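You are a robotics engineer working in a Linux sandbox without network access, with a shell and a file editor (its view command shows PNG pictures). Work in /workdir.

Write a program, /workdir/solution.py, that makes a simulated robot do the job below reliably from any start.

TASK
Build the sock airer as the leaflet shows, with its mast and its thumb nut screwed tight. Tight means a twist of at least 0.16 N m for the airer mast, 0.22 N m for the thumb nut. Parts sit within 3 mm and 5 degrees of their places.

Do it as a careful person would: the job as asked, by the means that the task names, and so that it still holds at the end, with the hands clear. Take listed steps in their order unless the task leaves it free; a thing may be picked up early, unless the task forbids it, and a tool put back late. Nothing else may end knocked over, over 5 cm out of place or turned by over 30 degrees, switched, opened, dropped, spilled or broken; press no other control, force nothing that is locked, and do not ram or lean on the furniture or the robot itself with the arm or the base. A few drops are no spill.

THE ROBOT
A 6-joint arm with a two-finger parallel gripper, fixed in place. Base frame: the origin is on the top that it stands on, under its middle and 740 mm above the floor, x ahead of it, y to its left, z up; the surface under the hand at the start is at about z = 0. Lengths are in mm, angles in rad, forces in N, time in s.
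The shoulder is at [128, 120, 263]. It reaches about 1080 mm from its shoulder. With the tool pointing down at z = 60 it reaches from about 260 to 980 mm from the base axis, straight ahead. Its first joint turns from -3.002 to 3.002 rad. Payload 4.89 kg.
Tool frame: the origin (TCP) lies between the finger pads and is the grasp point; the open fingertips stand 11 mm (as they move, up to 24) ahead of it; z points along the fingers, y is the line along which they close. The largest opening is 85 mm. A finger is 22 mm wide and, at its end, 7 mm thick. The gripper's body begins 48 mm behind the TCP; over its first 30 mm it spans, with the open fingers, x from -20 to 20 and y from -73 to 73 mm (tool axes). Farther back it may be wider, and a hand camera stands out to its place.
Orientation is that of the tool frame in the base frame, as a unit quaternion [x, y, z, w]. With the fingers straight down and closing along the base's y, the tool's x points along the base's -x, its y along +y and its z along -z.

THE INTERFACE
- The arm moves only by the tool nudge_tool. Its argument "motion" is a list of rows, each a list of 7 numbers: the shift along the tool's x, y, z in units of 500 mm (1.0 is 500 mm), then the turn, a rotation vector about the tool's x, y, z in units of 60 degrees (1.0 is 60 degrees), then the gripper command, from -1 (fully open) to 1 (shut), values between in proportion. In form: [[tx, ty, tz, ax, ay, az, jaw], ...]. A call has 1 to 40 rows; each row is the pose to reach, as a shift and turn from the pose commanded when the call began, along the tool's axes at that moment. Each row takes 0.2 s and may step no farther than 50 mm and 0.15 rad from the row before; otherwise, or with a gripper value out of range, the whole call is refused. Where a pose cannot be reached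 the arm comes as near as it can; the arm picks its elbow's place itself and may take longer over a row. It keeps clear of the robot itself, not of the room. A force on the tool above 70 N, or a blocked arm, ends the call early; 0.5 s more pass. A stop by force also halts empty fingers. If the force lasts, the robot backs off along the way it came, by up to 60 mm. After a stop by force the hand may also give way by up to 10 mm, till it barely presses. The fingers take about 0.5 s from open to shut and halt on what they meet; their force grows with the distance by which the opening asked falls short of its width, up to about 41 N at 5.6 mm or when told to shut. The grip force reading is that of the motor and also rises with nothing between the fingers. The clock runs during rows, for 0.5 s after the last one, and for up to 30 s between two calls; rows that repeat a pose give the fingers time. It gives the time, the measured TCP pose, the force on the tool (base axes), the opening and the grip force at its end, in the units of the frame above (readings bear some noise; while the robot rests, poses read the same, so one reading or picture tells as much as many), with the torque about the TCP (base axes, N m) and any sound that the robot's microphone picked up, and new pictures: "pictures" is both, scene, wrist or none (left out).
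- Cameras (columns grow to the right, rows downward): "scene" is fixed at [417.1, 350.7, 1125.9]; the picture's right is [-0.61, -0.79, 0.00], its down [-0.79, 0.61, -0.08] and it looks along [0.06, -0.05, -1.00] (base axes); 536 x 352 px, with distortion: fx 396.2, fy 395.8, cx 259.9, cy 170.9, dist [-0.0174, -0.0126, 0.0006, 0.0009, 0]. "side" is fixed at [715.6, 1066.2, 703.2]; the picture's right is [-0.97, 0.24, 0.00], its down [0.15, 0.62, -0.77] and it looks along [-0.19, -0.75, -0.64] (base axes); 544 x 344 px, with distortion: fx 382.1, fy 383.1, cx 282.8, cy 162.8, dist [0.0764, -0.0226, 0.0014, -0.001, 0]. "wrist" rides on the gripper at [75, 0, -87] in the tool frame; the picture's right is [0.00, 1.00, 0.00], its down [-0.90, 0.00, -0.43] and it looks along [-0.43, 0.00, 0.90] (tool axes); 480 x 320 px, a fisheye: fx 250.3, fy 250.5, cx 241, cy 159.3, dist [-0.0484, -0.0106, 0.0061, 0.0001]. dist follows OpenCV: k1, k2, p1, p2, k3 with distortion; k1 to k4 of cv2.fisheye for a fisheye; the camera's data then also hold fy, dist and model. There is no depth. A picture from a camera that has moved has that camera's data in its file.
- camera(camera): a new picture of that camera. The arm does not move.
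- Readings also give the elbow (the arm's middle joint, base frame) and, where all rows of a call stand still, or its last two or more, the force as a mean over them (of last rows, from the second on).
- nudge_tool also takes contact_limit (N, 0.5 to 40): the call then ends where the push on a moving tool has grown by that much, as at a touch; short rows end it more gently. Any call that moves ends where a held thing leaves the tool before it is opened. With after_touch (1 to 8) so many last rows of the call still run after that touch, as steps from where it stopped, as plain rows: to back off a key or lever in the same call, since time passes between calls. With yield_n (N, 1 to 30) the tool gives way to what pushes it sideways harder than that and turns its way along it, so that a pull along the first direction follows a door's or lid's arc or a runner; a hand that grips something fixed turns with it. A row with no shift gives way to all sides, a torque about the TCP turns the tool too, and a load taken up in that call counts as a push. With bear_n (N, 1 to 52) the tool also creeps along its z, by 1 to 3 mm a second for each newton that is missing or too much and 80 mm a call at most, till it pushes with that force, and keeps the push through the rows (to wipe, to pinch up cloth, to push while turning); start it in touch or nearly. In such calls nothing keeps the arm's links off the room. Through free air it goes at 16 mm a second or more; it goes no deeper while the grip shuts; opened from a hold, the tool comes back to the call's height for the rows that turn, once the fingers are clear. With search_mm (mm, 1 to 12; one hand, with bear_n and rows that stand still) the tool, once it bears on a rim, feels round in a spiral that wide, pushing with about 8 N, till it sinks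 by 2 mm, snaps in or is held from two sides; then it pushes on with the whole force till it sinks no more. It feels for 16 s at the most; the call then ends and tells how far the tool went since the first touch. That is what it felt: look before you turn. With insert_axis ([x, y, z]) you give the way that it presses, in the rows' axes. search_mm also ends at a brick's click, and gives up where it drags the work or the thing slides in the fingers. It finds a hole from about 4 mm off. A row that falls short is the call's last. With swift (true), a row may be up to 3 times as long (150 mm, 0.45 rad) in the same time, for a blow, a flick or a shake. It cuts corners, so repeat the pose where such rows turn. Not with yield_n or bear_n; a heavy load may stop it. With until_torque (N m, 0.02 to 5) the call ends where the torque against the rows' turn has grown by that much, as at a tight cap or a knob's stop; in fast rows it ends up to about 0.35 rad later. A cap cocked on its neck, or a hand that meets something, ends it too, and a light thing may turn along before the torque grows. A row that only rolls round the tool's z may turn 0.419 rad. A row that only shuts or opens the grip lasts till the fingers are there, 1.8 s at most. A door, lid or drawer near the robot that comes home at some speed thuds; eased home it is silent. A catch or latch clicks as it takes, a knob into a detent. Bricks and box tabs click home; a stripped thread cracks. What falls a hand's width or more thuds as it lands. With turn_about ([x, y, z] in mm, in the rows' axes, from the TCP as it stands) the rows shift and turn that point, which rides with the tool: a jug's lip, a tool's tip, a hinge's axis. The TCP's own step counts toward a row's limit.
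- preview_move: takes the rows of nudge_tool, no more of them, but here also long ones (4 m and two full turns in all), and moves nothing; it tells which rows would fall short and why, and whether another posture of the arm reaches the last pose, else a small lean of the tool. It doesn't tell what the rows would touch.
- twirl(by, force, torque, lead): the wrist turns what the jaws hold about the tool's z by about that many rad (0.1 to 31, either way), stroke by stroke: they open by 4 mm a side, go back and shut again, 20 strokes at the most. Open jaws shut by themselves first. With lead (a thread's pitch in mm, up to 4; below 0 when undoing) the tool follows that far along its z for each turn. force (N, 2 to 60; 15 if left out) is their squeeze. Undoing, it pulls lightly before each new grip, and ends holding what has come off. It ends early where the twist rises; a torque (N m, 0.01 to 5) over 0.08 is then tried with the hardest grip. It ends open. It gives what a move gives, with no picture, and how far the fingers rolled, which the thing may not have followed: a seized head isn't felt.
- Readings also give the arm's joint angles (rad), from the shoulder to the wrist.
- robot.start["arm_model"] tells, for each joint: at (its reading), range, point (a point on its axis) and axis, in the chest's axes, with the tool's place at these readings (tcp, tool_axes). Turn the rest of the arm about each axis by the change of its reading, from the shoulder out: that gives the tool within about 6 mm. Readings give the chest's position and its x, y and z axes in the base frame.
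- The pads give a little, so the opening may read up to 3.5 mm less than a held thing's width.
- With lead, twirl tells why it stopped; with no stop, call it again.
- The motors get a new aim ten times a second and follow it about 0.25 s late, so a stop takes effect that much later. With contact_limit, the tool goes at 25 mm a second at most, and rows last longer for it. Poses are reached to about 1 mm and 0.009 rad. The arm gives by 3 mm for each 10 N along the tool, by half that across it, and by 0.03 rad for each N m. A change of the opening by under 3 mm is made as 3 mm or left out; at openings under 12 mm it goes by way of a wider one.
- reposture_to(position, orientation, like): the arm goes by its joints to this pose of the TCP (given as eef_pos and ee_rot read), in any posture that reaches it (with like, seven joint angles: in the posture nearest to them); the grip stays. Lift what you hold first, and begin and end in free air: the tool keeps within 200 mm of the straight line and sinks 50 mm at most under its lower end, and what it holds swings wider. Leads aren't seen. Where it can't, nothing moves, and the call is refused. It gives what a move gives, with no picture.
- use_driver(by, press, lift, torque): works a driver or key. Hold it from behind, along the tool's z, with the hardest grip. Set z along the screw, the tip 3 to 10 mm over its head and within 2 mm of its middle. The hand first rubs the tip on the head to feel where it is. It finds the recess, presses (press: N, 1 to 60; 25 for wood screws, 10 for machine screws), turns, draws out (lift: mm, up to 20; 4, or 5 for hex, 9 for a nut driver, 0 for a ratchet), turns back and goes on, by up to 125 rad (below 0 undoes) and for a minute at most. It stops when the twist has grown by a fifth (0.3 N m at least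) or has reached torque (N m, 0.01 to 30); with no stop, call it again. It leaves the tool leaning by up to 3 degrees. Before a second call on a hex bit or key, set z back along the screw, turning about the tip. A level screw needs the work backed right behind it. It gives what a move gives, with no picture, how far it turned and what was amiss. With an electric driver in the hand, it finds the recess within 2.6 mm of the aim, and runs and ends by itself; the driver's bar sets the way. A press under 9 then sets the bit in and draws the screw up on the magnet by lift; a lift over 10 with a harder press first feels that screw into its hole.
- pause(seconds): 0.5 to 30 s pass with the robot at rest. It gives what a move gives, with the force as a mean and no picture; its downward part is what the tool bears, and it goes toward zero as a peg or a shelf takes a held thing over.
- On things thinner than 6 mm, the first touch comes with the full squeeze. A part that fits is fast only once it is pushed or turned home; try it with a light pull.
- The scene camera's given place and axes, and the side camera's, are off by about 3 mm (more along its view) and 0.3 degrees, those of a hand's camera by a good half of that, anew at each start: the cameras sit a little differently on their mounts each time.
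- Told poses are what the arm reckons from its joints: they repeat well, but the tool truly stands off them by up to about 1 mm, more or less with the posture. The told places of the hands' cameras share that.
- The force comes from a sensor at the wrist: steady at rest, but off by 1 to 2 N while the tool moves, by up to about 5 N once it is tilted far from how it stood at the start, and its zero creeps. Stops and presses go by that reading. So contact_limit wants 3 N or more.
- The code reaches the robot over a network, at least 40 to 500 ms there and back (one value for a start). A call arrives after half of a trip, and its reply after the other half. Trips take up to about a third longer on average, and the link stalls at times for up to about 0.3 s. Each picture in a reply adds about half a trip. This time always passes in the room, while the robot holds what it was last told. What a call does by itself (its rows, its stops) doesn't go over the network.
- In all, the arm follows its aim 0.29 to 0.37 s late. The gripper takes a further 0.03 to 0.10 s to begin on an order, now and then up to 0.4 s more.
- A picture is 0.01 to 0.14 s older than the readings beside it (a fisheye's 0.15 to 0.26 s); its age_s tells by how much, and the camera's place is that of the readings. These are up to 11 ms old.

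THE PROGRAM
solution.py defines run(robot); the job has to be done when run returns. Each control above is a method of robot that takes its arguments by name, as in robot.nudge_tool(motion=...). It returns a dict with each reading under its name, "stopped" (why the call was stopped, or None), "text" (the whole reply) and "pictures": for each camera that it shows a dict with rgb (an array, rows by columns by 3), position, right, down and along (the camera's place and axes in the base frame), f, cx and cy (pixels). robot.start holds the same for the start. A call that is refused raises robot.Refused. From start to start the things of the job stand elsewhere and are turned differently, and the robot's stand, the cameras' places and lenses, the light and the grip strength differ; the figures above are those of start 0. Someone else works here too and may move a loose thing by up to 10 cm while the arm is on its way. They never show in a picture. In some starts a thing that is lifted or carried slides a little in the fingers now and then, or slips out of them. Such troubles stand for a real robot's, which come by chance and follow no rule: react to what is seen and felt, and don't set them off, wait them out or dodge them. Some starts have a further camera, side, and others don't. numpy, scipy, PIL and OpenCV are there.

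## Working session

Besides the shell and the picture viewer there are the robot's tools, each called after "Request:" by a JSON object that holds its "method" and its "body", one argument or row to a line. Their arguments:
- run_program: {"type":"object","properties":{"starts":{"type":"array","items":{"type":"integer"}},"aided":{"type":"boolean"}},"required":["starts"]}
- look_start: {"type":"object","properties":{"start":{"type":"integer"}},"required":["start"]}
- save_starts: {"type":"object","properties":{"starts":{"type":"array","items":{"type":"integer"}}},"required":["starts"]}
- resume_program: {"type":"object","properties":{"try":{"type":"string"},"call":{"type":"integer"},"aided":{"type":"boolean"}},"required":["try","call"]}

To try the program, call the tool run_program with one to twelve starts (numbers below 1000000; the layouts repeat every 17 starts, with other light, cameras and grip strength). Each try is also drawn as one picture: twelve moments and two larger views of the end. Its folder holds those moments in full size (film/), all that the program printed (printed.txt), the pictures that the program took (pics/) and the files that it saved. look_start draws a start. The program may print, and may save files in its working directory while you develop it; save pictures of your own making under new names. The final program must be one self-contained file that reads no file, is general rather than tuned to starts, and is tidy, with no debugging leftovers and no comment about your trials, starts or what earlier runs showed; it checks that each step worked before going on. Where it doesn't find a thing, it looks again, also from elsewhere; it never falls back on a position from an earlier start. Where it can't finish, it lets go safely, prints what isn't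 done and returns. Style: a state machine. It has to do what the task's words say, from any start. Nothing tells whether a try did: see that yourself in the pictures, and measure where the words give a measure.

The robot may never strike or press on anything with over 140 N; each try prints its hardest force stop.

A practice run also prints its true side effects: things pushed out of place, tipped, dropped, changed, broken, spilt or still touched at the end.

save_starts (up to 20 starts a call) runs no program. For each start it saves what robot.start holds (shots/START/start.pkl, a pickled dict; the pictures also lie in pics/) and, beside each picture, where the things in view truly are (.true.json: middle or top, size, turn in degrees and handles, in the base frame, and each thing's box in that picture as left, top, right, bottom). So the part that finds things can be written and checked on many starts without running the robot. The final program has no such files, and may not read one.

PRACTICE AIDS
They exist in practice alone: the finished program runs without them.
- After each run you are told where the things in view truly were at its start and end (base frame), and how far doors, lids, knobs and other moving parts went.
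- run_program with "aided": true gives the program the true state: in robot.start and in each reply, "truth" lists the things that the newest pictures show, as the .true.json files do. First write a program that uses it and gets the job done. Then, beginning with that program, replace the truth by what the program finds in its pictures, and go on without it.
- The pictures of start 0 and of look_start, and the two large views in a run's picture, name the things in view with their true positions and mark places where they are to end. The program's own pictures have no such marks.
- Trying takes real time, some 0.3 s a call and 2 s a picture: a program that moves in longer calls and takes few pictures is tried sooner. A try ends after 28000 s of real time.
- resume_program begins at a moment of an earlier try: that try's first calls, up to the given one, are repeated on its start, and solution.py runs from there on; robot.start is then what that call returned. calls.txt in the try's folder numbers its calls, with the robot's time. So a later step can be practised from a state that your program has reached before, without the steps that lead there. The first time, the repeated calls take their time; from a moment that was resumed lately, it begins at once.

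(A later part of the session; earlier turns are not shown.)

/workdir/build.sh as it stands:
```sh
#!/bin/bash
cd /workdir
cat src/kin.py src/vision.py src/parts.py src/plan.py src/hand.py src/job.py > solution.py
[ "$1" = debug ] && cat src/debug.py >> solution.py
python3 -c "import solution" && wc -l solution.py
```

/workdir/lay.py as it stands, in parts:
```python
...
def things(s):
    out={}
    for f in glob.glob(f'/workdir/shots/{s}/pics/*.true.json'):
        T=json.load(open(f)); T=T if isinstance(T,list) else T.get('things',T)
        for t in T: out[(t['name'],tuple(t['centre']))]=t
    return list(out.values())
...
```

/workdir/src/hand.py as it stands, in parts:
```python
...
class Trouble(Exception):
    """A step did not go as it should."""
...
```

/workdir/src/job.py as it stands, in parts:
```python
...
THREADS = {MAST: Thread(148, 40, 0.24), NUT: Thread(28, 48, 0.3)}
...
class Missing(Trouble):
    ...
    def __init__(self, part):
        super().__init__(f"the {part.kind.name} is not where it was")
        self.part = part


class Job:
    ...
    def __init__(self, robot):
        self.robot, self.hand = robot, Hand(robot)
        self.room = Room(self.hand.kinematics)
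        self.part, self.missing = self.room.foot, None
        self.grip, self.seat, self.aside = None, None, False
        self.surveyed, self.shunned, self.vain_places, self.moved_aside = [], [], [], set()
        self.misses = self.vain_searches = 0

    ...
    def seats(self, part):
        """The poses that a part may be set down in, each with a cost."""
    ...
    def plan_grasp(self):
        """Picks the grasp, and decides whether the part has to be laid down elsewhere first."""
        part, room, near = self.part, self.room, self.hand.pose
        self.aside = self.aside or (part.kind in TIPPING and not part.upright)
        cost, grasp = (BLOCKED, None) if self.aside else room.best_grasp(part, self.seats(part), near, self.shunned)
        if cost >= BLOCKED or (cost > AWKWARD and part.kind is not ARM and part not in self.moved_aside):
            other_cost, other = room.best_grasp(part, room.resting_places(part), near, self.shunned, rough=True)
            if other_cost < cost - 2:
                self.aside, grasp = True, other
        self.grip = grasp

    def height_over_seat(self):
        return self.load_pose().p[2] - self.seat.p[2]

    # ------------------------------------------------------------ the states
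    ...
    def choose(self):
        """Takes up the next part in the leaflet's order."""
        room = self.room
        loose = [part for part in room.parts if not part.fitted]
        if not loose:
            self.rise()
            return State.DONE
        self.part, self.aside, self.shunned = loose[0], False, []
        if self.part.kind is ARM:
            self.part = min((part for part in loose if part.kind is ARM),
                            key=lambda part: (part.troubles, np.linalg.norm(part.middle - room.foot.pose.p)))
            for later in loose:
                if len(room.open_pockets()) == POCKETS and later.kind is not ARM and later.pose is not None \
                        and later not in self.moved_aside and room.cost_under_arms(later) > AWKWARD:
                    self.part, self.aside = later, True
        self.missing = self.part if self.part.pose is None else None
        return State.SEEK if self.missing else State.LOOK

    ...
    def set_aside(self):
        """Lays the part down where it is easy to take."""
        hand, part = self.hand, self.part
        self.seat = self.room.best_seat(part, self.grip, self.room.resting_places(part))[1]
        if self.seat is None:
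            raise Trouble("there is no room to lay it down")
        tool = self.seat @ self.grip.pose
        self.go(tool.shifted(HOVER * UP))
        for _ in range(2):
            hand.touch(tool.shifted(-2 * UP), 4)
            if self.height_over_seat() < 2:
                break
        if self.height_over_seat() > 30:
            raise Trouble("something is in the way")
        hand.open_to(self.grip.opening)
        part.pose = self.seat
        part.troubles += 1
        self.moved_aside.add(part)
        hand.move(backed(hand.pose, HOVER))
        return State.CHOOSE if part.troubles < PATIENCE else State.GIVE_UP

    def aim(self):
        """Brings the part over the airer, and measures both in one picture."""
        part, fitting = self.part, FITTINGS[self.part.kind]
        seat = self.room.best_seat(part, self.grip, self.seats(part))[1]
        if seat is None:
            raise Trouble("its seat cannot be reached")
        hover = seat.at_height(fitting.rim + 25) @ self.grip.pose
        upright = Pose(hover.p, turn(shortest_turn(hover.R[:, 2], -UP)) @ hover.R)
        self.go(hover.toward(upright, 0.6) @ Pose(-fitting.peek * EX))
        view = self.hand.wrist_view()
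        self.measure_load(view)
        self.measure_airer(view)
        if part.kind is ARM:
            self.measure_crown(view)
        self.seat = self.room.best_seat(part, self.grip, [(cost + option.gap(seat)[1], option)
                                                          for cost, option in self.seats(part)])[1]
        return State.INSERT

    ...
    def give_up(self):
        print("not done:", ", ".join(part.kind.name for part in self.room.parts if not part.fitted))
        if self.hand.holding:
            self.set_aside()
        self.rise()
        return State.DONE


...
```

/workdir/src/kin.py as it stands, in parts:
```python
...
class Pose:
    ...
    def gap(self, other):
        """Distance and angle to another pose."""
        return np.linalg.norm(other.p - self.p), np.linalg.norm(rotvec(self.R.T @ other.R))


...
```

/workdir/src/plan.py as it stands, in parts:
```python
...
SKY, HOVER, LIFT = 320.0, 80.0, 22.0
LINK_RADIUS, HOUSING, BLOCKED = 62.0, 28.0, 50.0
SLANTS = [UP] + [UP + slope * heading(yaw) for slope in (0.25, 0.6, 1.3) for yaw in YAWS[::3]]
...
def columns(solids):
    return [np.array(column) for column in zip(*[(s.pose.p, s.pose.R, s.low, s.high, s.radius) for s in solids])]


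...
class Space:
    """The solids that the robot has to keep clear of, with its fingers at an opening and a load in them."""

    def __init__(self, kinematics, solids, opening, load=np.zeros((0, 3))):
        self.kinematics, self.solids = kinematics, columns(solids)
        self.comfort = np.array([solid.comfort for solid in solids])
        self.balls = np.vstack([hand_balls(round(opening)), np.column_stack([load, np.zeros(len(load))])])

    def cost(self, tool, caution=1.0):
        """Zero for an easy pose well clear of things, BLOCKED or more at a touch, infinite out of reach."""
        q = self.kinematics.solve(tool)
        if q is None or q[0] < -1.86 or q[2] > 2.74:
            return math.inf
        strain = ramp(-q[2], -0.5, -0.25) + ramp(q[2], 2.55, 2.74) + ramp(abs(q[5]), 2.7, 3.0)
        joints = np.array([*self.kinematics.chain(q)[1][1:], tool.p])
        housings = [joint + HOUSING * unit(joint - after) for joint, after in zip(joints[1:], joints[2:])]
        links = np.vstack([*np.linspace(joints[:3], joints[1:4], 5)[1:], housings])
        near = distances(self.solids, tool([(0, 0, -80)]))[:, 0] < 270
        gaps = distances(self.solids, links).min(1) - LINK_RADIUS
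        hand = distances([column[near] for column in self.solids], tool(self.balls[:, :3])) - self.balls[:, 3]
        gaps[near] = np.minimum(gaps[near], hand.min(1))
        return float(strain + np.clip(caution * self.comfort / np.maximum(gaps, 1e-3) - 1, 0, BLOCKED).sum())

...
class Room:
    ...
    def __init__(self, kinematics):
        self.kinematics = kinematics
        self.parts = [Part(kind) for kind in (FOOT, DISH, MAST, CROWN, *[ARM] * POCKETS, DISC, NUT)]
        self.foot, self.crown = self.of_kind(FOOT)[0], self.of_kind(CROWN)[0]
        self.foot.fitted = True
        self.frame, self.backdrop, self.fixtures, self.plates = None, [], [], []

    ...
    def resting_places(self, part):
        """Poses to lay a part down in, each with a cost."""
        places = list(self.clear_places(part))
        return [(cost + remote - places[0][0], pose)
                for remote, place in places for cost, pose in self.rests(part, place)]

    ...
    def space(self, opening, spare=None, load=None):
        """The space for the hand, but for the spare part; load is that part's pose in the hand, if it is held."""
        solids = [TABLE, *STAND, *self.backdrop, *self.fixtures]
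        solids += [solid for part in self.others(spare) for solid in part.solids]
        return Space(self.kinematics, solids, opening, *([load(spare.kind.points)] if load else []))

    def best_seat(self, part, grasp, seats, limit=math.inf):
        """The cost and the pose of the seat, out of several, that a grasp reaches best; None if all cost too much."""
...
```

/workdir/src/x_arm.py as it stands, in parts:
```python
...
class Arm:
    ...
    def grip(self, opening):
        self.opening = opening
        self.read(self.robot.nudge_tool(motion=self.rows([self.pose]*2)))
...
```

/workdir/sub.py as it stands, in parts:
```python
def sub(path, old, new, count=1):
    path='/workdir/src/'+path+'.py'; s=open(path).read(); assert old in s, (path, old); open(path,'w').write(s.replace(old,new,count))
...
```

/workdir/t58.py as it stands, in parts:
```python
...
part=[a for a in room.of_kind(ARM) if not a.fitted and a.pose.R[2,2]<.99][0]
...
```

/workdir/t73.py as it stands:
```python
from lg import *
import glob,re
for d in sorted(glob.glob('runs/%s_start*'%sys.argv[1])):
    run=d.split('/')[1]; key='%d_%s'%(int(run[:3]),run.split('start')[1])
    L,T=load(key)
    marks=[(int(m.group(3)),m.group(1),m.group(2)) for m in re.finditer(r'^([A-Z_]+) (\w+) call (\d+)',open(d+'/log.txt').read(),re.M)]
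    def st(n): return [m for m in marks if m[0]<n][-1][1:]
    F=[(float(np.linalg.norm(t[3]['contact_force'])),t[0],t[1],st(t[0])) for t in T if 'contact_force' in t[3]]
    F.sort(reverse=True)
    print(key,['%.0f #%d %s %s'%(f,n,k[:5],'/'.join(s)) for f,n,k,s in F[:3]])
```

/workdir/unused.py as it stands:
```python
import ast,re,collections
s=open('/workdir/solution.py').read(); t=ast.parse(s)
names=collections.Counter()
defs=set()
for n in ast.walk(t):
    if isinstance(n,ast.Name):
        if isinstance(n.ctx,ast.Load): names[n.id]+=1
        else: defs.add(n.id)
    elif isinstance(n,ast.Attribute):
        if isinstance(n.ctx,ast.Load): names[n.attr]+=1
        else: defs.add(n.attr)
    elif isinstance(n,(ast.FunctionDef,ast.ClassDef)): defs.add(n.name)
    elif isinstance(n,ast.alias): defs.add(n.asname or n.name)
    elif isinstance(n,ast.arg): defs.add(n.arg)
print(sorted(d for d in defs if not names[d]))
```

```bash
cd /workdir && cp -r src src_bak_049 && cat sub.py && cat > p28.py <<'EOF'
from sub import *
sub('plan','LINK_RADIUS, HOUSING, BLOCKED = 62.0, 28.0, 50.0','LINK_RADIUS, LINK_MARGIN, HOUSING, BLOCKED = 62.0, 12.0, 28.0, 50.0')
sub('plan','''    def __init__(self, kinematics, solids, opening, load=np.zeros((0, 3))):
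        self.kinematics, self.solids = kinematics, columns(solids)
''','''    def __init__(self, kinematics, solids, girth, opening, load=np.zeros((0, 3))):
        self.kinematics, self.solids, self.girth = kinematics, columns(solids), girth
''')
sub('plan','links).min(1) - LINK_RADIUS','links).min(1) - self.girth')
sub('plan','''        self.kinematics = kinematics
        self.parts =''','''        self.kinematics, self.cramped = kinematics, False
        self.parts =''')
sub('plan','''        return Space(self.kinematics, solids, opening, *''','''        girth = LINK_RADIUS - LINK_MARGIN * self.cramped
        return Space(self.kinematics, solids, girth, opening, *''')
sub('job','''                self.aside, grasp = True, other
        self.grip = grasp
''','''                self.aside, grasp = True, other
        self.grip = grasp
        if grasp is None and not room.cramped:
            room.cramped = True
            self.plan_grasp()
''')
sub('job','''        """Picks the grasp, and decides whether the part has to be laid down elsewhere first."""
''','''        """Picks the grasp, and decides whether the part has to be laid down elsewhere first.

        Where there is no room for any grasp, the arm's links may come nearer to things.
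        """
''')
sub('job','''        self.part, self.aside, self.shunned = loose[0], False, []
''','''        self.part, self.aside, self.shunned, room.cramped = loose[0], False, [], False
''')
sub('job','''    def height_over_seat(self):
''','''    def pick_seat(self, seats):
        self.seat = self.room.best_seat(self.part, self.grip, seats)[1]
        if self.seat is None:
            raise Trouble("no place for it can be reached")
        return self.seat

    def height_over_seat(self):
''')
sub('job','''        self.seat = self.room.best_seat(part, self.grip, self.room.resting_places(part))[1]
        if self.seat is None:
            raise Trouble("there is no room to lay it down")
        tool = self.seat @ self.grip.pose
''','''        tool = self.pick_seat(self.room.resting_places(part)) @ self.grip.pose
''')
sub('job','''        seat = self.room.best_seat(part, self.grip, self.seats(part))[1]
        if seat is None:
            raise Trouble("its seat cannot be reached")
''','''        seat = self.pick_seat(self.seats(part))
''')
sub('job','''        self.seat = self.room.best_seat(part, self.grip, [(cost + option.gap(seat)[1], option)
                                                          for cost, option in self.seats(part)])[1]
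''','''        self.pick_seat([(cost + option.gap(seat)[1], option) for cost, option in self.seats(part)])
''')
sub('job','''        print("not done:", ", ".join(part.kind.name for part in self.room.parts if not part.fitted))
''','''        """Says what is left to do, lays down what the hand holds and gets clear."""
        left = [part for part in self.room.parts if not part.fitted or (part is self.part and part.kind in THREADS)]
        print("not done:", ", ".join(part.kind.name for part in left))
''')
EOF
python3 p28.py && ./build.sh debug && cat t58.py
```

```text
def sub(path, old, new, count=1):
    path='/workdir/src/'+path+'.py'; s=open(path).read(); assert old in s, (path, old); open(path,'w').write(s.replace(old,new,count))
def between(path, start, end, new):
    path='/workdir/src/'+path+'.py'; s=open(path).read(); a=s.index(start); b=s.index(end,a+1) if end else len(s); open(path,'w').write(s[:a]+new+s[b:])
2041 solution.py
from lg import *
import time
run,i=sys.argv[1],int(sys.argv[2]); L,room=room_at(run,i)
part=[a for a in room.of_kind(ARM) if not a.fitted and a.pose.R[2,2]<.99][0]
print(len(grasps(ARM)),part.middle,part.pose.R[:,2])
for step in range(4):
    t=time.time(); seats=room.resting_places(part); c,g=room.best_grasp(part,seats,Pose(R=pointing_down(0)),rough=True)
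    if g is None: print('none',time.time()-t); break
    tool=part.pose@g.pose; seat=room.best_seat(part,g,seats)[1]
    print('%.1f %.1f'%(c,g.cost),g.pose.p,g.pose.R[:,2],'tool z',tool.R[:,2],'-> seat',seat.p.round(),seat.R[:,2],'%.1f s'%(time.time()-t))
    sp=room.space(g.width,part,g.pose.inv()); start=backed(tool.shifted(LIFT*UP),HOVER-LIFT); r=sp.route(start,(seat@g.pose).shifted(HOVER*UP))
    print('   route',r and ['%.1f'%sp.line_cost(start,r[0]),r[0].p-start.p])
    part.pose=seat
    if seat.R[2,2]>.9: break
```

```bash
cd /workdir && sed -i 's/^print(len(grasps(ARM))/room.cramped=len(sys.argv)>3\nprint(len(grasps(ARM))/' t58.py && python3 t58.py 49_104 49 c; sed -n 196,212p runs/049_start104/log.txt
```

```text
3376 [772.88 235.51   4.17] [0.94 0.34 0.  ]
22.4 3.2 [17.52 23.53 24.75] [ 0.26 -0.97 -0.  ] tool z [-0.09  0.24 -0.97] -> seat [484. 525.   4.] [ 0. -1.  0.] 0.8 s
   route ['0.0', array([  0.  ,   0.  , 144.45])]
6.8 5.0 [ 0.   22.46 18.13] [-0.   -0.77 -0.64] tool z [ 0.    0.64 -0.77] -> seat [484. 500.   9.] [0. 0. 1.] 1.1 s
   route ['0.0', array([0., 0., 0.])]
AIM arm call 133 t 394
  TROUBLE Slipped('it slipped out of the fingers')
    #134 nudge_tool [800.3, 321.9, 273.4] F [0.2, -0.3, -0.1] w 0.0 | stopped in row 4: the held thing left the tool; the commanded pose is now t // heard: thud 
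    grip [25.   0.  43.5] [ 0.  0. -1.] seat [680.33 211.81 171.  ]
RECOVER arm call 134 t 396
LOOK arm call 136 t 398
    view 45 wrist_view call 138 tcp [879.  333.8 149.9]
    view 46 wrist_view call 140 tcp [798.3 322.8 176.9]
    view 47 wrist_view call 142 tcp [800.8 292.2 176.3]
    view 48 wrist_view call 144 tcp [830.  293.7 176.5]
      fallen 0.90 891 mid [773. 245.   4.] x [-0.34  0.94  0.  ] z [0.94 0.34 0.  ] tilt 90 truth None 2 s
    view 49 wrist_view call 146 tcp [753.1 306.6 139.7]
      fit arm 0.84 260 moved [ 2.96 -3.66  0.  ] [0.  0.  0.2] at [770.6 182.6   4. ]
GRASP arm call 146 t 420
  TROUBLE Trouble('there is no room to take it')
RECOVER arm call 146 t 420
CHOOSE arm call 148 t 423
```

```bash
cd /workdir && echo "049_start104 146 -" > resume.txt
```

```text
(no output)
```

Request:
{"method": "resume_program", "body": {
  "try": "049_start104",
  "call": 146
}}

```text
start 104: the program ran to its end; ended at 1054 s after 226 calls; force stops 0; side effects: none; picture: runs/050_start104/film.png
truly, at the start (base frame, mm): airer foot middle [681.0, 213.0, 25.0], turned 77.0 degrees; drip dish middle [439.0, 309.0, 11.0], turned -110.0 degrees; slotted crown middle [713.0, 552.0, 12.0], turned -4.0 degrees; airer arm middle [879.0, 361.0, 34.0], turned -45.0 degrees; airer arm middle [849.0, 332.0, 34.0], turned -45.0 degrees; airer arm middle [820.0, 302.0, 34.0], turned -45.0 degrees; airer arm middle [511.0, -6.0, 34.0], turned -45.0 degrees; airer arm middle [482.0, -36.0, 34.0], turned -45.0 degrees; airer arm middle [452.0, -66.0, 34.0], turned -45.0 degrees; locking disc middle [618.0, 44.0, 4.0], turned -134.0 degrees; airer mast middle [457.0, 98.0, 15.0], turned -136.0 degrees; thumb nut middle [337.0, 205.0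, 13.0], turned -46.0 degrees; wool rinse flask cap middle [512.0, -330.0, 177.0], turned -133.0 degrees; wool rinse flask middle [512.0, -330.0, 93.0], turned -133.0 degrees; sock airer leaflet middle [807.0, 3.0, 133.0], turned -134.0 degrees
truly, at the end (base frame, mm): airer foot middle [681.0, 213.0, 25.0], turned 77.0 degrees; drip dish middle [680.0, 212.0, 25.0], turned -110.0 degrees; slotted crown middle [681.0, 213.0, 183.0], turned -4.0 degrees; airer arm middle [753.0, 208.0, 189.0], turned -4.0 degrees; airer arm middle [609.0, 219.0, 189.0], turned 176.0 degrees; airer arm middle [722.0, 272.0, 189.0], turned 55.0 degrees; airer arm middle [650.0, 278.0, 189.0], turned 115.0 degrees; airer arm middle [713.0, 148.0, 189.0], turned -64.0 degrees; airer arm middle [640.0, 154.0, 189.0], turned -125.0 degrees; locking disc middle [681.0, 213.0, 213.0], turned 148.0 degrees; airer mast middle [681.0, 213.0, 133.0], turned 11.0 degrees; thumb nut middle [681.0, 213.0, 230.0], turned -126.0 degrees; sock airer leaflet middle [807.0, 3.0, 133.0], turned -134.0 degrees
set_aside, arm: it slipped out of the fingers
calls 223 views 47 real 645 s
```

```bash
cd /workdir && grep -c leant runs/050_start104/log.txt; sed -n 1,60p runs/050_start104/log.txt | cut -c1-170; python3 t73.py 050; ./build.sh && python3 unused.py; awk 'length>120' solution.py
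```

```text
0
SURVEY foot call 0 t 0
    foot [680. 212.   0.]
    dish [680. 212.  14.]
    mast [680. 212.  36.]
    crown [680. 212. 171.]
    arm [768. 186.   4.]
    arm [811. 368.  22.]
    arm [841. 398.  22.]
    arm [414. -29.  23.]
    arm [444.   0.  23.]
    arm [473.  30.  23.]
    disc [615.  46.   0.]
    nut [336. 203.   0.]
    fixtures 9 [array([ 277., -163.,    0.]), array([  2., 104.,   0.])]
CHOOSE foot call 0 t 0
LOOK arm call 0 t 0
    view 0 wrist_view call 3 tcp [791.5 191.9 104.6]
      fit arm 0.79 236 moved [ 1.64 -1.05  0.  ] [0.  0.  0.1] at [769.3 185.2   4. ]
GRASP arm call 3 t 9
    view 1 wrist_view call 6 tcp [787.4 209.8  31.7]
      fit arm 0.86 227 moved [-0.76  3.93  0.  ] [ 0.  0. -0.] at [768.5 189.2   4. ]
    grip [17.52 23.53 24.75] [ 0.26 -0.97 -0.  ] open 26 cost 3.2 w 15.2 aside True rough True
SET_ASIDE arm call 9 t 22
  TROUBLE Slipped('it slipped out of the fingers')
    #11 nudge_tool [501.5, 499.2, 249.4] F [0.0, -0.6, 1.0] w 0.0 | stopped in row 18: the held thing left the tool; the commanded pose is now  // heard: thud 
RECOVER arm call 11 t 32
LOOK arm call 13 t 34
    view 2 wrist_view call 17 tcp [522.5 525.4 176.1]
    view 3 wrist_view call 19 tcp [505.5 496.9 177. ]
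    view 4 wrist_view call 21 tcp [534.8 479.  176.7]
    view 5 wrist_view call 23 tcp [551.6 509.1 176.9]
      fallen 0.88 1107 mid [560. 499.   4.] x [ 0.96 -0.28  0.  ] z [-0.28 -0.96  0.  ] tilt 90 truth None 2 s
    view 6 wrist_view call 26 tcp [496.4 471.8  87.2]
      fit arm 0.92 267 moved [0.56 0.63 0.  ] [0. 0. 0.] at [517.  538.8   4. ]
GRASP arm call 26 t 64
    view 7 wrist_view call 29 tcp [511.4 519.2  29.3]
      fit arm 0.82 150 moved [ 0.13 -0.8   0.  ] [-0.   0.   0.2] at [517.2 538.    4. ]
    grip [ 0.   22.46 18.13] [-0.   -0.77 -0.64] open 26 cost 5.0 w 12.2 aside True rough True
SET_ASIDE arm call 32 t 73
    #34 nudge_tool [483.7, 522.1, 27.2] F [1.5, 0.1, 2.5] w 12.2 | stopped in row 15: the force on the tool changed by as much as was asked; t 
CHOOSE arm call 36 t 83
LOOK arm call 36 t 83
    view 8 wrist_view call 38 tcp [829.1 350.1 146.5]
      fit arm 0.92 254 moved [-0.04  0.64 -0.  ] [ 0.   0.  -0.2] at [811.  368.8  22.5]
GRASP arm call 38 t 86
    view 9 wrist_view call 41 tcp [828.7 350.9  70.4]
      fit arm 0.76 209 moved [0.72 0.3  0.  ] [ 0.   0.  -0.1] at [811.8 369.1  22.5]
    grip [25.   0.  43.5] [ 0.  0. -1.] open 26 cost 1.5 w 8.0 aside False rough False
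AIM arm call 44 t 93
    view 10 wrist_view call 46 tcp [633.1 177.2 264. ]
      fit tang 0.87 82 moved [ 0.35  0.16 -0.  ] [-0.  0.  0.] at [654.3 192.6 220.5]
      fit foot 0.97 134 moved [-0.4  1.5  0. ] [0. 0. 0.] at [679.9 213.3   0. ]
      fit crown 0.94 218 moved [ 0.09 -1.84 -0.77] [-0.7  1.2 -0.1] at [680. 212. 170.]
    grip [26.34 -0.09 43.48] [ 0.  0. -1.] seat [664.86 200.77 176.38]
INSERT arm call 46 t 99
    #50 nudge_tool [645.4, 186.1, 221.8] F [0.0, -0.4, 1.4] w 8.0 | stopped in row 6: the force on the tool changed by as much as was asked; th 
    over seat 1.2 miss [-0.75  0.31]
RELEASE arm call 50 t 107
CHECK arm call 52 t 109
    view 11 wrist_view call 53 tcp [646.6 187.1 271.3]
50_104 ['4 #8 nudge GRASP/arm', '3 #34 nudge SET_ASIDE/arm', '3 #186 nudge INSERT/disc']
1944 solution.py
['_', '__call__', '__matmul__', 'aim', 'calibrate', 'check', 'choose', 'give_up', 'insert', 'look', 'recover', 'release', 'screw', 'seek', 'survey']
```

```bash
cd /workdir && cat src/vision.py
```

```text
# ---------------------------------------------------------------- the hand's form

FINGER_REACH = ([0, 18, 26, 34, 41, 50, 58, 70, 85], [24, 24, 23.7, 23, 22.3, 21, 19.4, 16.3, 10.7])
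FINGER_HALF_WIDTH = 11
FULL_OPENING, NARROW_OPENING = 85, 20


def finger_reach(opening):
    """How far the fingertips stand ahead of the TCP."""
    return float(np.interp(opening, *FINGER_REACH))


def finger_blocks(opening):
    """The fingers as convex blocks, each a list of corners in the tool frame."""
    tip, half = finger_reach(opening), opening / 2
    knuckle = (half + 25.5, tip - 51)
    outlines = [
        (FINGER_HALF_WIDTH, [(half, tip), (half + 7.5, tip), (half + 7.5, tip - 38), (half, tip - 38)]),
        (13.5, [(half + 7, tip - 15), (half + 14, tip - 19), (half + 32, tip - 50), (half + 26, tip - 58),
                (half + 2, tip - 45)]),
        (13.5, [(knuckle[0] + 6, knuckle[1]), (knuckle[0] - 6, knuckle[1]), (56, -88), (68, -88), (63, -58)]),
        (19.5, [(half + 13, tip - 39), (half + 1, tip - 39), (6, -78), (22, -78), knuckle]),
    ]
    return [np.array([(x, side * y, z) for y, z in outline for x in (-depth, depth)])
            for side in (-1, 1) for depth, outline in outlines]


def thinned(points, cell):
    """One of the points for each cell of a grid, the earliest first."""
    return points[np.sort(np.unique(np.round(points / cell), axis=0, return_index=True)[1])]


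@lru_cache
def hand_balls(opening):
    """The hand with its camera as balls in the tool frame: rows of x, y, z and radius."""
    points = np.array([a + t * (b - a) for t in (0, 1, 0.5, 0.25, 0.75) for block in finger_blocks(opening)
                       for a, b in itertools.combinations(block, 2)])
    points = np.vstack([thinned(points[points[:, 2] > 0], 4), thinned(points[points[:, 2] <= 0], 12)])
    body = [(0, 0, z, 44) for z in range(-105, -230, -30)]
    camera = [(x, 0, z, 24) for x in (-36, 50, 78) for z in (-96, -116)]
    return np.vstack([np.column_stack([points, np.zeros(len(points))]), body, camera])


# ---------------------------------------------------------------- pictures

def ramp(value, low, high):
    return np.clip((value - low) / (high - low), 0, 1).astype(np.float32)


class View:
    """A picture, the pose of the camera that took it, and a mask of the pixels that show the room."""

    def __init__(self, picture, camera=None, tool=None):
        self.lens, self.tool = picture, tool
        self.camera = camera or told_camera(picture)
        self.rgb = np.asarray(picture["rgb"], np.float32)
        self.usable = np.zeros(self.rgb.shape[:2], np.float32)
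        self.usable[3:-3, 3:-3] = 1
        self.last_row = len(self.usable)
        if picture["model"] == "fisheye":
            rows, cols = np.indices(self.usable.shape)
            self.usable[np.hypot(cols - picture["cx"], rows - picture["cy"]) > 0.97 * picture["f"]] = 0

    def hide(self, points, margin=4):
        """Masks the pixels that a convex body covers."""
        hull = cv2.convexHull(self.project(points).clip(-5000, 5000).round().astype(np.int32))
        cv2.fillConvexPoly(self.usable, hull, 0)
        cv2.polylines(self.usable, [hull], True, 0, 2 * margin)

    def without(self, bodies):
        """The same view with some convex bodies masked."""
        view = copy.copy(self)
        view.usable, view.colours = self.usable.copy(), self.colours
        for points in bodies:
            view.hide(points, 2)
        return view

    def hide_hand(self, opening):
        self.last_row = int(self.project(self.tool((30, 0, -62)))[1]) - 4
        self.usable[self.last_row:] = 0
        for block in finger_blocks(opening):
            self.hide(self.tool(block))

    def project(self, points, camera=None):
        camera, lens, k = camera or self.camera, self.lens, self.lens["dist"]
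        x, y, z = np.moveaxis((points - camera.p) @ camera.R, -1, 0)
        if lens["model"] == "fisheye":
            r = np.hypot(x, y) + 1e-9
            t = np.arctan2(r, z)
            t2 = np.minimum(t * t, 2.0)
            scale = t * (1 + t2 * (k[0] + t2 * (k[1] + t2 * (k[2] + t2 * k[3])))) / r
            u, v = x * scale, y * scale
        else:
            x, y = x / np.maximum(z, 1), y / np.maximum(z, 1)
            r2 = np.minimum(x * x + y * y, 1.5)
            scale = 1 + r2 * (k[0] + r2 * (k[1] + r2 * k[4]))
            u = x * scale + 2 * k[2] * x * y + k[3] * (r2 + 2 * x * x)
            v = y * scale + k[2] * (r2 + 2 * y * y) + 2 * k[3] * x * y
        return np.stack([lens["cx"] + lens["f"] * u, lens["cy"] + lens["fy"] * v], -1)

    @staticmethod
    def sample(image, uv):
        """The image's values at pixel positions of any shape; zero outside it."""
        grid = np.clip(uv, -9, 9999).reshape(len(uv), -1, 2).astype(np.float32)
        values = cv2.remap(image, grid, None, cv2.INTER_LINEAR)
        return values.reshape(uv.shape[:-1] + image.shape[2:])

    def shows(self, points):
        """The share of some points that are not hidden."""
        return self.sample(self.usable, self.project(points)).mean()

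    def share(self, colour, points):
        """How much of a colour shows at a set of points (the last axis but one); hidden points count half."""
        uv = self.project(points)
        seen = self.sample(self.usable, uv)
        return (self.sample(self.colours[colour], uv) * seen).sum(-1) / (0.5 + 0.5 * seen).sum(-1)

    @cached_property
    def colours(self):
        """How well each pixel matches each named colour, from 0 to 1."""
        r, g, b = np.moveaxis(cv2.GaussianBlur(self.rgb, (0, 0), 0.7) + 6, -1, 0)
        teal, warm = (g - r) / (g + r), (g - b) / (g + b)
        blue = ramp(-warm, 0.06, 0.13) * ramp((b - r) / (b + r), 0.05, 0.18)
        glare = ramp(b, 250, 258) * ramp(b - r, 5, 20)
        table = ramp(teal, 0.045, 0.105) * (1 - blue)
        level = g / (np.median(g[table > 0.9]) if (table > 0.9).any() else 120.0)
        plain = (1 - table) * (1 - blue) * ramp(teal, -0.2, -0.12)
        neutral = plain * ramp(-warm, -0.12, -0.07)
        sooty = ramp(-level, -0.42, -0.3) * (1 - blue) * ramp(g - r, -40, -20)
        black = np.maximum(ramp(-level, -0.75, -0.5) * plain, sooty)
        wood = ramp(warm, 0.06, 0.11) * ramp(-warm, -0.4, -0.27) * ramp(-teal, -0.01, 0.02) * ramp(level, 0.5, 0.8)
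        return {
            "blue": blue,
            "bluish": np.maximum(ramp(-warm, 0, 0.25), 0.3 * glare),
            "red": ramp(-teal, 0.12, 0.24),
            "yellow": ramp(warm, 0.27, 0.40) * ramp(teal, -0.2, -0.13),
            "white": neutral * ramp(level, 0.9, 1.15),
            "grey": np.maximum(neutral * ramp(-level, -1.45, -1.2), black),
            "metal": neutral,
            "black": black,
            "wood": wood,
            "table": table * (1 - black),
            "ground": np.maximum(table * (1 - black), wood),
        }


def told_camera(picture):
    return Pose(picture["position"], np.column_stack([picture[key] for key in ("right", "down", "along")]))


# ---------------------------------------------------------------- shapes and their fit to pictures

OUTLINE, CREASE, HOLE = range(3)


class Shape:
    """A thing's edges in its own frame. Each is a point, a tangent and the normals of its two faces."""

    def __init__(self, rounding=0.0):
        self.rounding = rounding
        self.edges, self.kinds, self.colours, self.drums = np.zeros((0, 4, 3)), [], [], []

    def prism(self, corners, low, high, colour, kind=OUTLINE, pitch=2.0, frame=Pose()):
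        """Adds a prism over an anticlockwise outline; of a hole, only the upper rim."""
        corners = np.array([(x, y, 0.0) for x, y in corners])
        sides = np.roll(corners, -1, 0) - corners
        normals = np.array([np.cross(unit(side), UP) for side in sides])
        rows = []
        for i, (corner, side, normal) in enumerate(zip(corners, sides, normals)):
            count = max(1, int(np.linalg.norm(side) / pitch))
            margin = 0.5 if count == 1 else 1.5 / np.linalg.norm(side)
            for t in np.linspace(margin, 1 - margin, count):
                point = corner + t * side
                rows.append((point + high * UP, unit(side), UP, -normal if kind == HOLE else normal, kind))
                if kind != HOLE:
                    rows.append((point + low * UP, unit(side), -UP, normal, OUTLINE))
            if kind != HOLE:
                rows += [(corner + z * UP, UP, normals[i - 1], normal, OUTLINE)
                         for z in np.arange(low + 1.5, high - 1, pitch)]
        edges = np.array([row[:4] for row in rows]) @ frame.R.T
        edges[:, 0] += frame.p
        self.edges = np.vstack([self.edges, edges])
        self.kinds += [row[4] for row in rows]
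        self.colours += [colour] * len(rows)
        return self

    def cylinder(self, diameter, low, high, colour, kind=OUTLINE):
        count = int(np.clip(diameter * 1.5, 24, 110))
        radius = diameter / 2 * (1 + 2.5 / count ** 2)
        if kind != HOLE:
            self.drums.append((diameter / 2, low, high))
        corners = [radius * heading(2 * math.pi * i / count)[:2] for i in range(count)]
        return self.prism(corners, low, high, colour, kind)

    def seen_from(self, eye, inner):
        """Points, tangents, outward directions and colours of the edges that show from the eye."""
        (point, tangent, first, second), kind = np.moveaxis(self.edges, 1, 0), np.array(self.kinds)
        sight = eye - point
        sight /= np.linalg.norm(sight, axis=1)[:, None]
        front, other = (sight * first).sum(1) > 0, (sight * second).sum(1) > 0
        outline = (front != other) & (kind != HOLE)
        if len(self.drums) > 1:
            index = np.flatnonzero(outline)
            steps = np.r_[-np.arange(1, 60, 1.5), np.arange(1, 60, 1.5)]
            line = point[index, None] + steps[:, None] * sight[index, None]
            radius, z = np.hypot(line[..., 0], line[..., 1]), line[..., 2]
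            for drum, low, high in self.drums:
                outline[index[((radius < drum - 0.3) & (z > low + 0.2) & (z < high - 0.2)).any(1)]] = False
        across = np.cross(tangent, sight)
        across *= (np.sign((across * (first + second)).sum(1)) / (np.linalg.norm(across, axis=1) + 1e-9))[:, None]
        square = outline & ((first * second).sum(1) < 0.5)
        point = point + self.rounding * square[:, None] * (across - first - second)
        keep = outline | (inner & front & ((kind == HOLE) | (other & (kind == CREASE))))
        outward = np.where(outline[:, None], first + second, second)
        return point[keep], tangent[keep], outward[keep], np.array(self.colours)[keep]


def match_edges(view, shape, pose, reach, fine):
    """Pairs a shape's edges with the picture's: by colour from afar, by contrast when fine.

    Gives the shape's points, the pixels found for them, the normals there, and how many were sought.
    """
    point, tangent, outward, colour = shape.seen_from(pose.inv()(view.camera.p), fine)
    uv = view.project(pose(point))
    along = view.project(pose(point + 0.3 * tangent)) - uv
    along /= np.linalg.norm(along, axis=1)[:, None] + 1e-9
    normal = np.column_stack([along[:, 1], -along[:, 0]])
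    normal *= np.sign(((view.project(pose(point + 0.3 * outward)) - uv) * normal).sum(1) + 1e-12)[:, None]
    shown = view.sample(view.usable, uv) > 0.99 if len(uv) else np.zeros(0, bool)
    point, uv, along, normal, colour = (a[shown] for a in (point, uv, along, normal, colour))
    if not len(point):
        return point, uv, normal, 0
    offsets = np.arange(-reach - 3, reach + 3.01, 0.5)
    line = uv[:, None] + offsets[:, None] * normal[:, None]
    match = np.zeros(line.shape[:2], np.float32)
    for name in set(colour):
        match[colour == name] = view.sample(view.colours[name], line[colour == name])
    inside, outside = match[:, :-8], match[:, 8:]
    if fine:
        profile = sum(view.sample(view.rgb, line + shift * along[:, None]) for shift in (-0.8, 0, 0.8)) / 3
        strength = np.linalg.norm(profile[:, 5:-3] - profile[:, 3:-5], axis=2)
        strength /= 8 + 0.2 * profile.mean((1, 2))[:, None]
        score = strength * (0.15 + inside) * (1.2 - 0.6 * outside)
    else:
        strength = score = (inside - outside + match[:, 2:-6] - match[:, 6:-2]) / 3
    offsets = offsets[4:-4]
    score = score * (view.sample(view.usable, line[:, 4:-4]) > 0.5) * np.exp(-0.35 * (offsets / reach) ** 2)
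    peaks = (strength[:, 1:-1] >= strength[:, :-2]) & (strength[:, 1:-1] >= strength[:, 2:])
    best = 1 + np.argmax(score[:, 1:-1] * peaks, 1)
    index = np.arange(len(best))
    before, peak, after = (strength[index, best + i] for i in (-1, 0, 1))
    offset = offsets[best] + np.clip(0.25 * (after - before) / (2 * peak - before - after + 1e-6), -0.5, 0.5)
    good = peaks[index, best - 1] & (score[index, best] > 0.17)
    return point[good], (uv + offset[:, None] * normal)[good], normal[good], len(point)


@dataclass
class Fit:
    """A fitted pose, with the share and the number of edge points that the pictures bear out."""
    pose: Pose
    share: float
    count: int

    def good(self, share=0.42):
        return self.share >= share and self.count >= 18


FINE = [(3, True), (2, True), (1.5, True), (1.5, True)]
NEAR = [(9, False), (5, False)] + FINE
WIDE = [(16, False)] + NEAR


def descend(views, shape, poses, unknowns, stages, doubt=0.5):
    """Moves a shape till its edges lie on those in some views. Gives the unknowns and the fit.

    poses(x) gives the shape's pose for each view, from unknowns x that are each about 1 at the most.
    The greater the doubt in the edges, the nearer x stays to zero. Blur may widen the whole outline
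    by a fraction of a pixel, which is fitted too.
    """
    def misses(x):
        return np.concatenate([((view.project(pose(point)) - uv) * normal).sum(1) + 0.3 * x[-1]
                               for view, pose, (point, uv, normal, _) in zip(views, poses(x[:-1]), pairs)])

    x = np.zeros(unknowns + 1)
    for reach, fine in stages:
        pairs = [match_edges(view, shape, pose, reach, fine) for view, pose in zip(views, poses(x[:-1]))]
        if min(len(pair[0]) for pair in pairs) < 8:
            return x[:-1], Fit(poses(x[:-1])[0], 0.0, 0)
        for _ in range(4):
            miss = misses(x)
            slope = np.array([(misses(x + 1e-3 * e) - miss) / 1e-3 for e in np.eye(len(x))])
            weighted = slope / (1 + (miss / (0.3 * reach)) ** 2) / (doubt * reach) ** 2
            x = x - np.linalg.solve(weighted @ slope.T + np.eye(len(x)), weighted @ miss + x)
    count = int((np.abs(misses(x)) < 0.9).sum())
    return x[:-1], Fit(poses(x[:-1])[0], count / sum(pair[3] for pair in pairs), count)


def fit_jointly(views, shape, pose, slack, stages, about):
    """Measures a shape near a pose, in one view or several.

    slack is how far it may be off, in mm along and rad round the axes of the frame `about`;
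    a zero holds that freedom fixed.
    """
    steps, local = np.diag(slack)[np.flatnonzero(slack)], about.inv() @ pose

    def moved(x):
        step = x @ steps
        return [about @ Pose(step[:3], turn(step[3:])) @ local] * len(views)

    return descend(views, shape, moved, len(steps), stages)[1]


def fit_shape(view, shape, pose, slack, stages=WIDE, about=None):
    """Measures a shape in one view, with its slack in the base's axes unless told otherwise."""
    fit = fit_jointly([view], shape, pose, slack, stages, about or Pose(pose.p))
    if fit.share < 0.85 and stages is not FINE:
        fine = fit_jointly([view], shape, pose, slack, FINE, about or Pose(pose.p))
        return fine if fine.count > 1.1 * fit.count else fit
    return fit


def best_fit(fits):
    return max(fits, key=lambda fit: fit.share * fit.count)


def fit_mount(views, shape, pose):
    """The correction of the hand camera's pose that makes several views of one level thing agree, and its fit."""
    def correction(x):
        return Pose(x[:3] * (2.5, 2.5, 3), turn(0.004 * x[3:6]))

    def placed(x):
        return pose.shifted(10 * (x[6] * EX + x[7] * EY))

    def seen(x):
        return [view.camera @ (view.camera @ correction(x)).inv() @ placed(x) for view in views]

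    x, fit = descend(views, shape, seen, 8, WIDE + FINE, 1.5)
    return correction(x), replace(fit, pose=placed(x))
```

```bash
cd /workdir && sed -n 196,380p src/parts.py
```

```text
def fit_rack(views, guess):
    """Measures the arms in a rack, in the hand camera's views that show them well."""
    about, slack = Pose(guess(BAR_MIDDLE)), (8, 8, 0, 0, 0, 0.04)
    clear = [view for view in views if view.tool and view.shows(guess(RACK_BARS.edges[:, 0])) > 0.5
             and fit_jointly([view], RACK_BARS, guess, slack, NEAR[1:], about).good()]
    return fit_jointly(clear, RACK_BARS, guess, slack, NEAR[1:], about).pose if clear else guess


def spot_board(view, R):
    """Places where the flat wooden board may lie, square to the given axes."""
    ground = Ground(view, 8, R)
    body = ground.share("wood", 100, lambda x, y: (abs(x) < 98) & (abs(y) < 33))
    border = ground.share("table", 115, lambda x, y: (abs(y) < 50) & ((abs(x) > 103) | (abs(y) > 38)))
    return [(score, Pose(p, R).at_height(0)) for score, p in ground.peaks(body * border, 0.3, 100)]


def spot_leaflet(view, R):
    """Places where the leaflet's front edge may stand, square to the given axes."""
    ground = Ground(view, 0, R)
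    body = ground.share("white", 210, lambda x, y: (abs(x) < 205) & (y > 4) & (y < 20))
    front = ground.share("table", 210, lambda x, y: (abs(x) < 205) & (y < -4) & (y > -20))
    ends = ground.share("white", 250, lambda x, y: (abs(x) > 215) & (y > -5) & (y < 15))
    return [(score, Pose(p, R)) for score, p in ground.peaks(body * front * (1 - ends), 0.25, 150)]


def spot(view, kind, level):
    return spot_mast(view) if kind is MAST else spot_arm(view) if kind is ARM else spot_round(view, kind, level)


def mast_can_lie(pose, levels):
    """Whether the mast is borne at its flange and further up, and sinks in nowhere."""
    flange, *upper = [[pose(along * UP)[2] - radius - level for level in levels(pose(along * UP), 4)]
                      for along, radius in ((3, 20), (80, 9), (120, 9), (132, 13))]
    borne = all(min(map(abs, gaps)) < 4 for gaps in (flange, sum(upper, [])))
    return borne and all(max(gaps) > -2 for gaps in (flange, *upper))


def fit_lying_mast(view, guess, levels):
    """Measures the mast where it lies: most likely on the table, or with its collar or its flange up on a plate."""
    free = fit_shape(view, MAST.shape, guess, (2.5, 20, 20, 0.15, 0.06, 0), about=guess @ Pose(80 * UP))
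    rests = [lying_mast(free.pose.p, free.pose.R[:, 2], dip).shifted(level * UP)
             for level, dip in ((0, 0.05), (0, 0), (BOARD_TOP, 0.105), (BOARD_TOP, 0.05))]
    fits = [fit_shape(view, MAST.shape, rest, (0.1, 8, 12, 0.05, 0.008, 0), NEAR, rest)
            for rest in rests if mast_can_lie(rest, levels)]
    return max([*fits, free], key=lambda fit: fit.count * (0.7 if fit is free else 1 - fit.pose.p[2] / 200))


def blue_clouds(views, place):
    """The two largest clouds of points round a place that three views show in blue."""
    steps = np.arange(-140, 141, 2.5)
    grid = np.stack(np.meshgrid(place[0] + steps, place[1] + steps, np.arange(1.5, 250, 3)), -1)
    votes = sum(view.sample(view.usable * view.colours["blue"], view.project(grid)) > 0.3 for view in views)
    blue = votes >= min(3, len(views))
    labels = ndimage.label(ndimage.binary_dilation(blue, iterations=4))[0] * blue
    sizes = np.bincount(labels[blue], minlength=1)
    return [grid[labels == index] for index in np.argsort(-sizes)[:2] if sizes[index] > 100]


def fit_arm_along(views, middle, way, last):
    """The best fit of an arm whose bar lies on a line. One that hides its tang stands and points as it last did."""
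    def merit(fit):
        return fit.share * fit.count * (60 + fit.pose.R[:, 0] @ last.R[:, 0] + 3 * fit.pose.R[2, 2])

    frames = [Pose(middle, axes(end * way, UP) @ turn(roll * UP) @ axes(EX, UP))
              for end in (-1, 1) for roll in YAWS[::3]]
    fits = [fit_jointly(views, ARM.shape, frame @ Pose(-BAR_MIDDLE), (8, 4, 4, 0.15, 0.08, 0.08), NEAR, frame)
            for frame in frames]
    return max(fits, key=merit)


def fit_fallen_arm(views, last):
    """Measures an arm in any posture near its last pose."""
    fit = Fit(last, 0.0, 0)
    for cloud in blue_clouds(views, last(BAR_MIDDLE)) if len(views) > 1 else ():
        middle, way, length = long_axis(cloud)
        telling = [view for view in views if view.shows(cloud) > 0.4 and view.share("blue", cloud) > 0.2]
        if 70 < length < 160 and len(telling) > 1:
            rough = fit_arm_along(telling, middle, way, last).pose
            fit = best_fit([fit, fit_arm_along(telling, rough(BAR_MIDDLE), rough.R[:, 0], last)])
    for level, posture in itertools.product((0, BOARD_TOP, RACK_TOP), (ON_CLIPS, ON_BACK, *ON_SIDES)):
        rest = Pose(fit.pose(BAR_MIDDLE), axes(UP, fit.pose.R[:, 0])).at_height(level) @ posture
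        ends = BAR_MIDDLE + np.outer((-58, 58), EX)
        if np.linalg.norm(rest(ends) - fit.pose(ends), axis=1).max() < 4 and rest.gap(fit.pose)[1] < 0.55:
            return replace(fit, pose=rest)
    return fit


def fit_loose_arm(view, guess):
    """Measures an arm whose posture is known."""
    racked = guess.R[2, 2] > 0.99 and abs(guess.p[2] - RACK_SEAT) < 3
    return fit_shape(view, BAR if racked else ARM.shape, guess, (8, 8, 0, 0, 0, 0.05), about=Pose(guess(BAR_MIDDLE)))


def fit_standing(view, kind, guess, levels):
    """Measures a round part that stands or leans; levels(place, radius) gives the heights that it can stand flat at."""
    shape = crown_shape(()) if kind is CROWN else kind.shape
    fit = fit_shape(view, shape, guess, (20, 20, 5, 0.06, 0.06, 0), about=guess @ Pose(kind.middle))
    level = min(levels(fit.pose.p, kind.radius), key=lambda level: abs(level - fit.pose.p[2]), default=math.inf)
    if abs(fit.pose.p[2] - level) < 7.5 and fit.pose.R[2, 2] > math.cos(0.1):
        flat = Pose(fit.pose.p, axes(UP, fit.pose.R[:, 0])).at_height(level)
        fit = fit_shape(view, shape, flat, (4, 4, 0.3, 0, 0, 0), NEAR)
    if kind is CROWN:
        turned = [fit.pose @ Pose(R=turn(yaw * UP)) for yaw in np.radians(np.arange(-24, 30, 12))]
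        return best_fit([fit_shape(view, kind.shape, pose, (1, 1, 0, 0, 0, 0.2), FINE, pose) for pose in turned])
    return fit


def shows_holes(view, pose, holes, face):
    """Whether a ring of points on a part is much darker than another; each is a radius, a height and a turn."""
    rings = [[radius * heading(pocket_angle(i + phase)) + height * UP for i in range(POCKETS)]
             for radius, height, phase in (holes, face)]
    dark, light = (np.median(view.sample(view.rgb, view.project(pose(ring))).sum(1)) for ring in rings)
    return dark + 6 < 0.38 * light


def fit_round(view, kind, guess, levels):
    """Measures a round part. The crown's pockets and the nut's hole tell which way up these stand."""
    if abs(guess.R[2, 2]) < 0.7:
        shape = crown_shape(()) if kind is CROWN else kind.shape
        return fit_shape(view, shape, guess, (15, 15, 1, 0, 0, 0.25), about=Pose(guess(kind.middle)))
    standing = guess if guess.R[2, 2] > 0 else guess @ upside_down(kind).inv()
    fit = fit_standing(view, kind, standing, levels)
    pockets = [(POCKET_RADIUS, CROWN.height, phase) for phase in (0, 0.5)]
    if kind not in TIPPING or kind is CROWN and shows_holes(view, fit.pose, *pockets):
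        return fit
    on_head = Pose(fit.pose.p).at_height(standing.p[2]) @ upside_down(kind)
    turned = fit_shape(view, kind.shape, on_head, (6, 6, 0.2, 0, 0, 0), NEAR)
    return turned if kind is CROWN or shows_holes(view, turned.pose, (2, 0, 0), (10, 0, 0)) else fit


def fit_loose(view, kind, guess, levels):
    """Measures a part that lies about, near a guessed pose."""
    if kind is MAST:
        return fit_lying_mast(view, guess, levels)
    return fit_loose_arm(view, guess) if kind is ARM else fit_round(view, kind, guess, levels)


def fit_held(view, kind, guess):
    """Measures a part in the fingers, where it may have slid, or swung round the line that they close along."""
    if kind is ARM:
        return fit_held_arm(view, guess)
    up = guess.R[:, 2] if kind is not MAST else np.cross(guess.R[:, 2], view.tool.R[:, 1])
    about = Pose(view.tool((0, 0, 15)), axes(up, np.cross(view.tool.R[:, 1], up)))
    yaw = 0.05 if kind is CROWN else 0.004
    firm = fit_shape(view, kind.shape, guess, (1, 0.5, 0.3, 0.004, 0.004, yaw), FINE, about)
    slid = best_fit([fit_shape(view, kind.shape, guess.shifted(-drop * UP), (3, 0.5, 3, 0.004, 0.04, yaw), NEAR, about)
                     for drop in ((0,) if firm.good(0.8) else (0, 8, 16))])
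    distance, angle = slid.pose.gap(guess)
    least = firm.count * (0.9 if distance > 3 or angle > 0.06 else 1.1)
    return slid if slid.share > firm.share + 0.02 and slid.count > least else firm


def fit_held_arm(view, guess):
    """Measures an arm in the fingers. It shows as a blue strip, whose ends tell how it has swung."""
    def swung(shift, angle):
        return guess @ Pose(shift * EX, turn(angle * EY))

    ends = np.array([(-5.6, 0, 0.4), (111.1, 0, 31.1)])
    tip, far = view.project(guess(ends))
    line = tip + np.arange(-0.1, 1.3, 0.002)[:, None] * (far - tip)
    tint, black = (view.sample(view.colours[name], line) for name in ("bluish", "black"))
    deep, pale = (line[ndimage.binary_opening(mask, np.ones(9)), 1] for mask in (tint > 0.5, tint * (1 - black) > 0.1))
    if not len(deep) or not len(pale):
        return Fit(guess, 0.0, 0)
    shift, angle = least_squares(lambda x: view.project(swung(*x)(ends))[:, 1] - (deep[0], pale[-1]), (0, 0),
                                 x_scale=(1, 0.02)).x
    pose = swung(shift, angle if angle > 0.06 and pale[-1] < view.last_row else 0)
    return fit_shape(view, TANG_END, pose, (1.5, 1, 0, 0, 0, 0), FINE, pose)


def fit_seated(view, kind, guess, play=3.0):
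    """Measures a part on the airer, where it may stand off its axis by some play."""
    shape, about = (BAR, guess @ Pose(TANG * UP)) if kind is ARM else (kind.shape, guess)
    tilt = {ARM: 0.06, CROWN: 0.03}.get(kind, 0.005 * play)
    return fit_shape(view, shape, guess, (play, play, 4, tilt, tilt, 0.1 * (kind in (CROWN, ARM))), NEAR, about)
```

```bash
cd /workdir && cp -r src src_bak_051 && cp solution.py final_051.py && grep -c "debug\|truth\|open(" solution.py
```

```text
0
```

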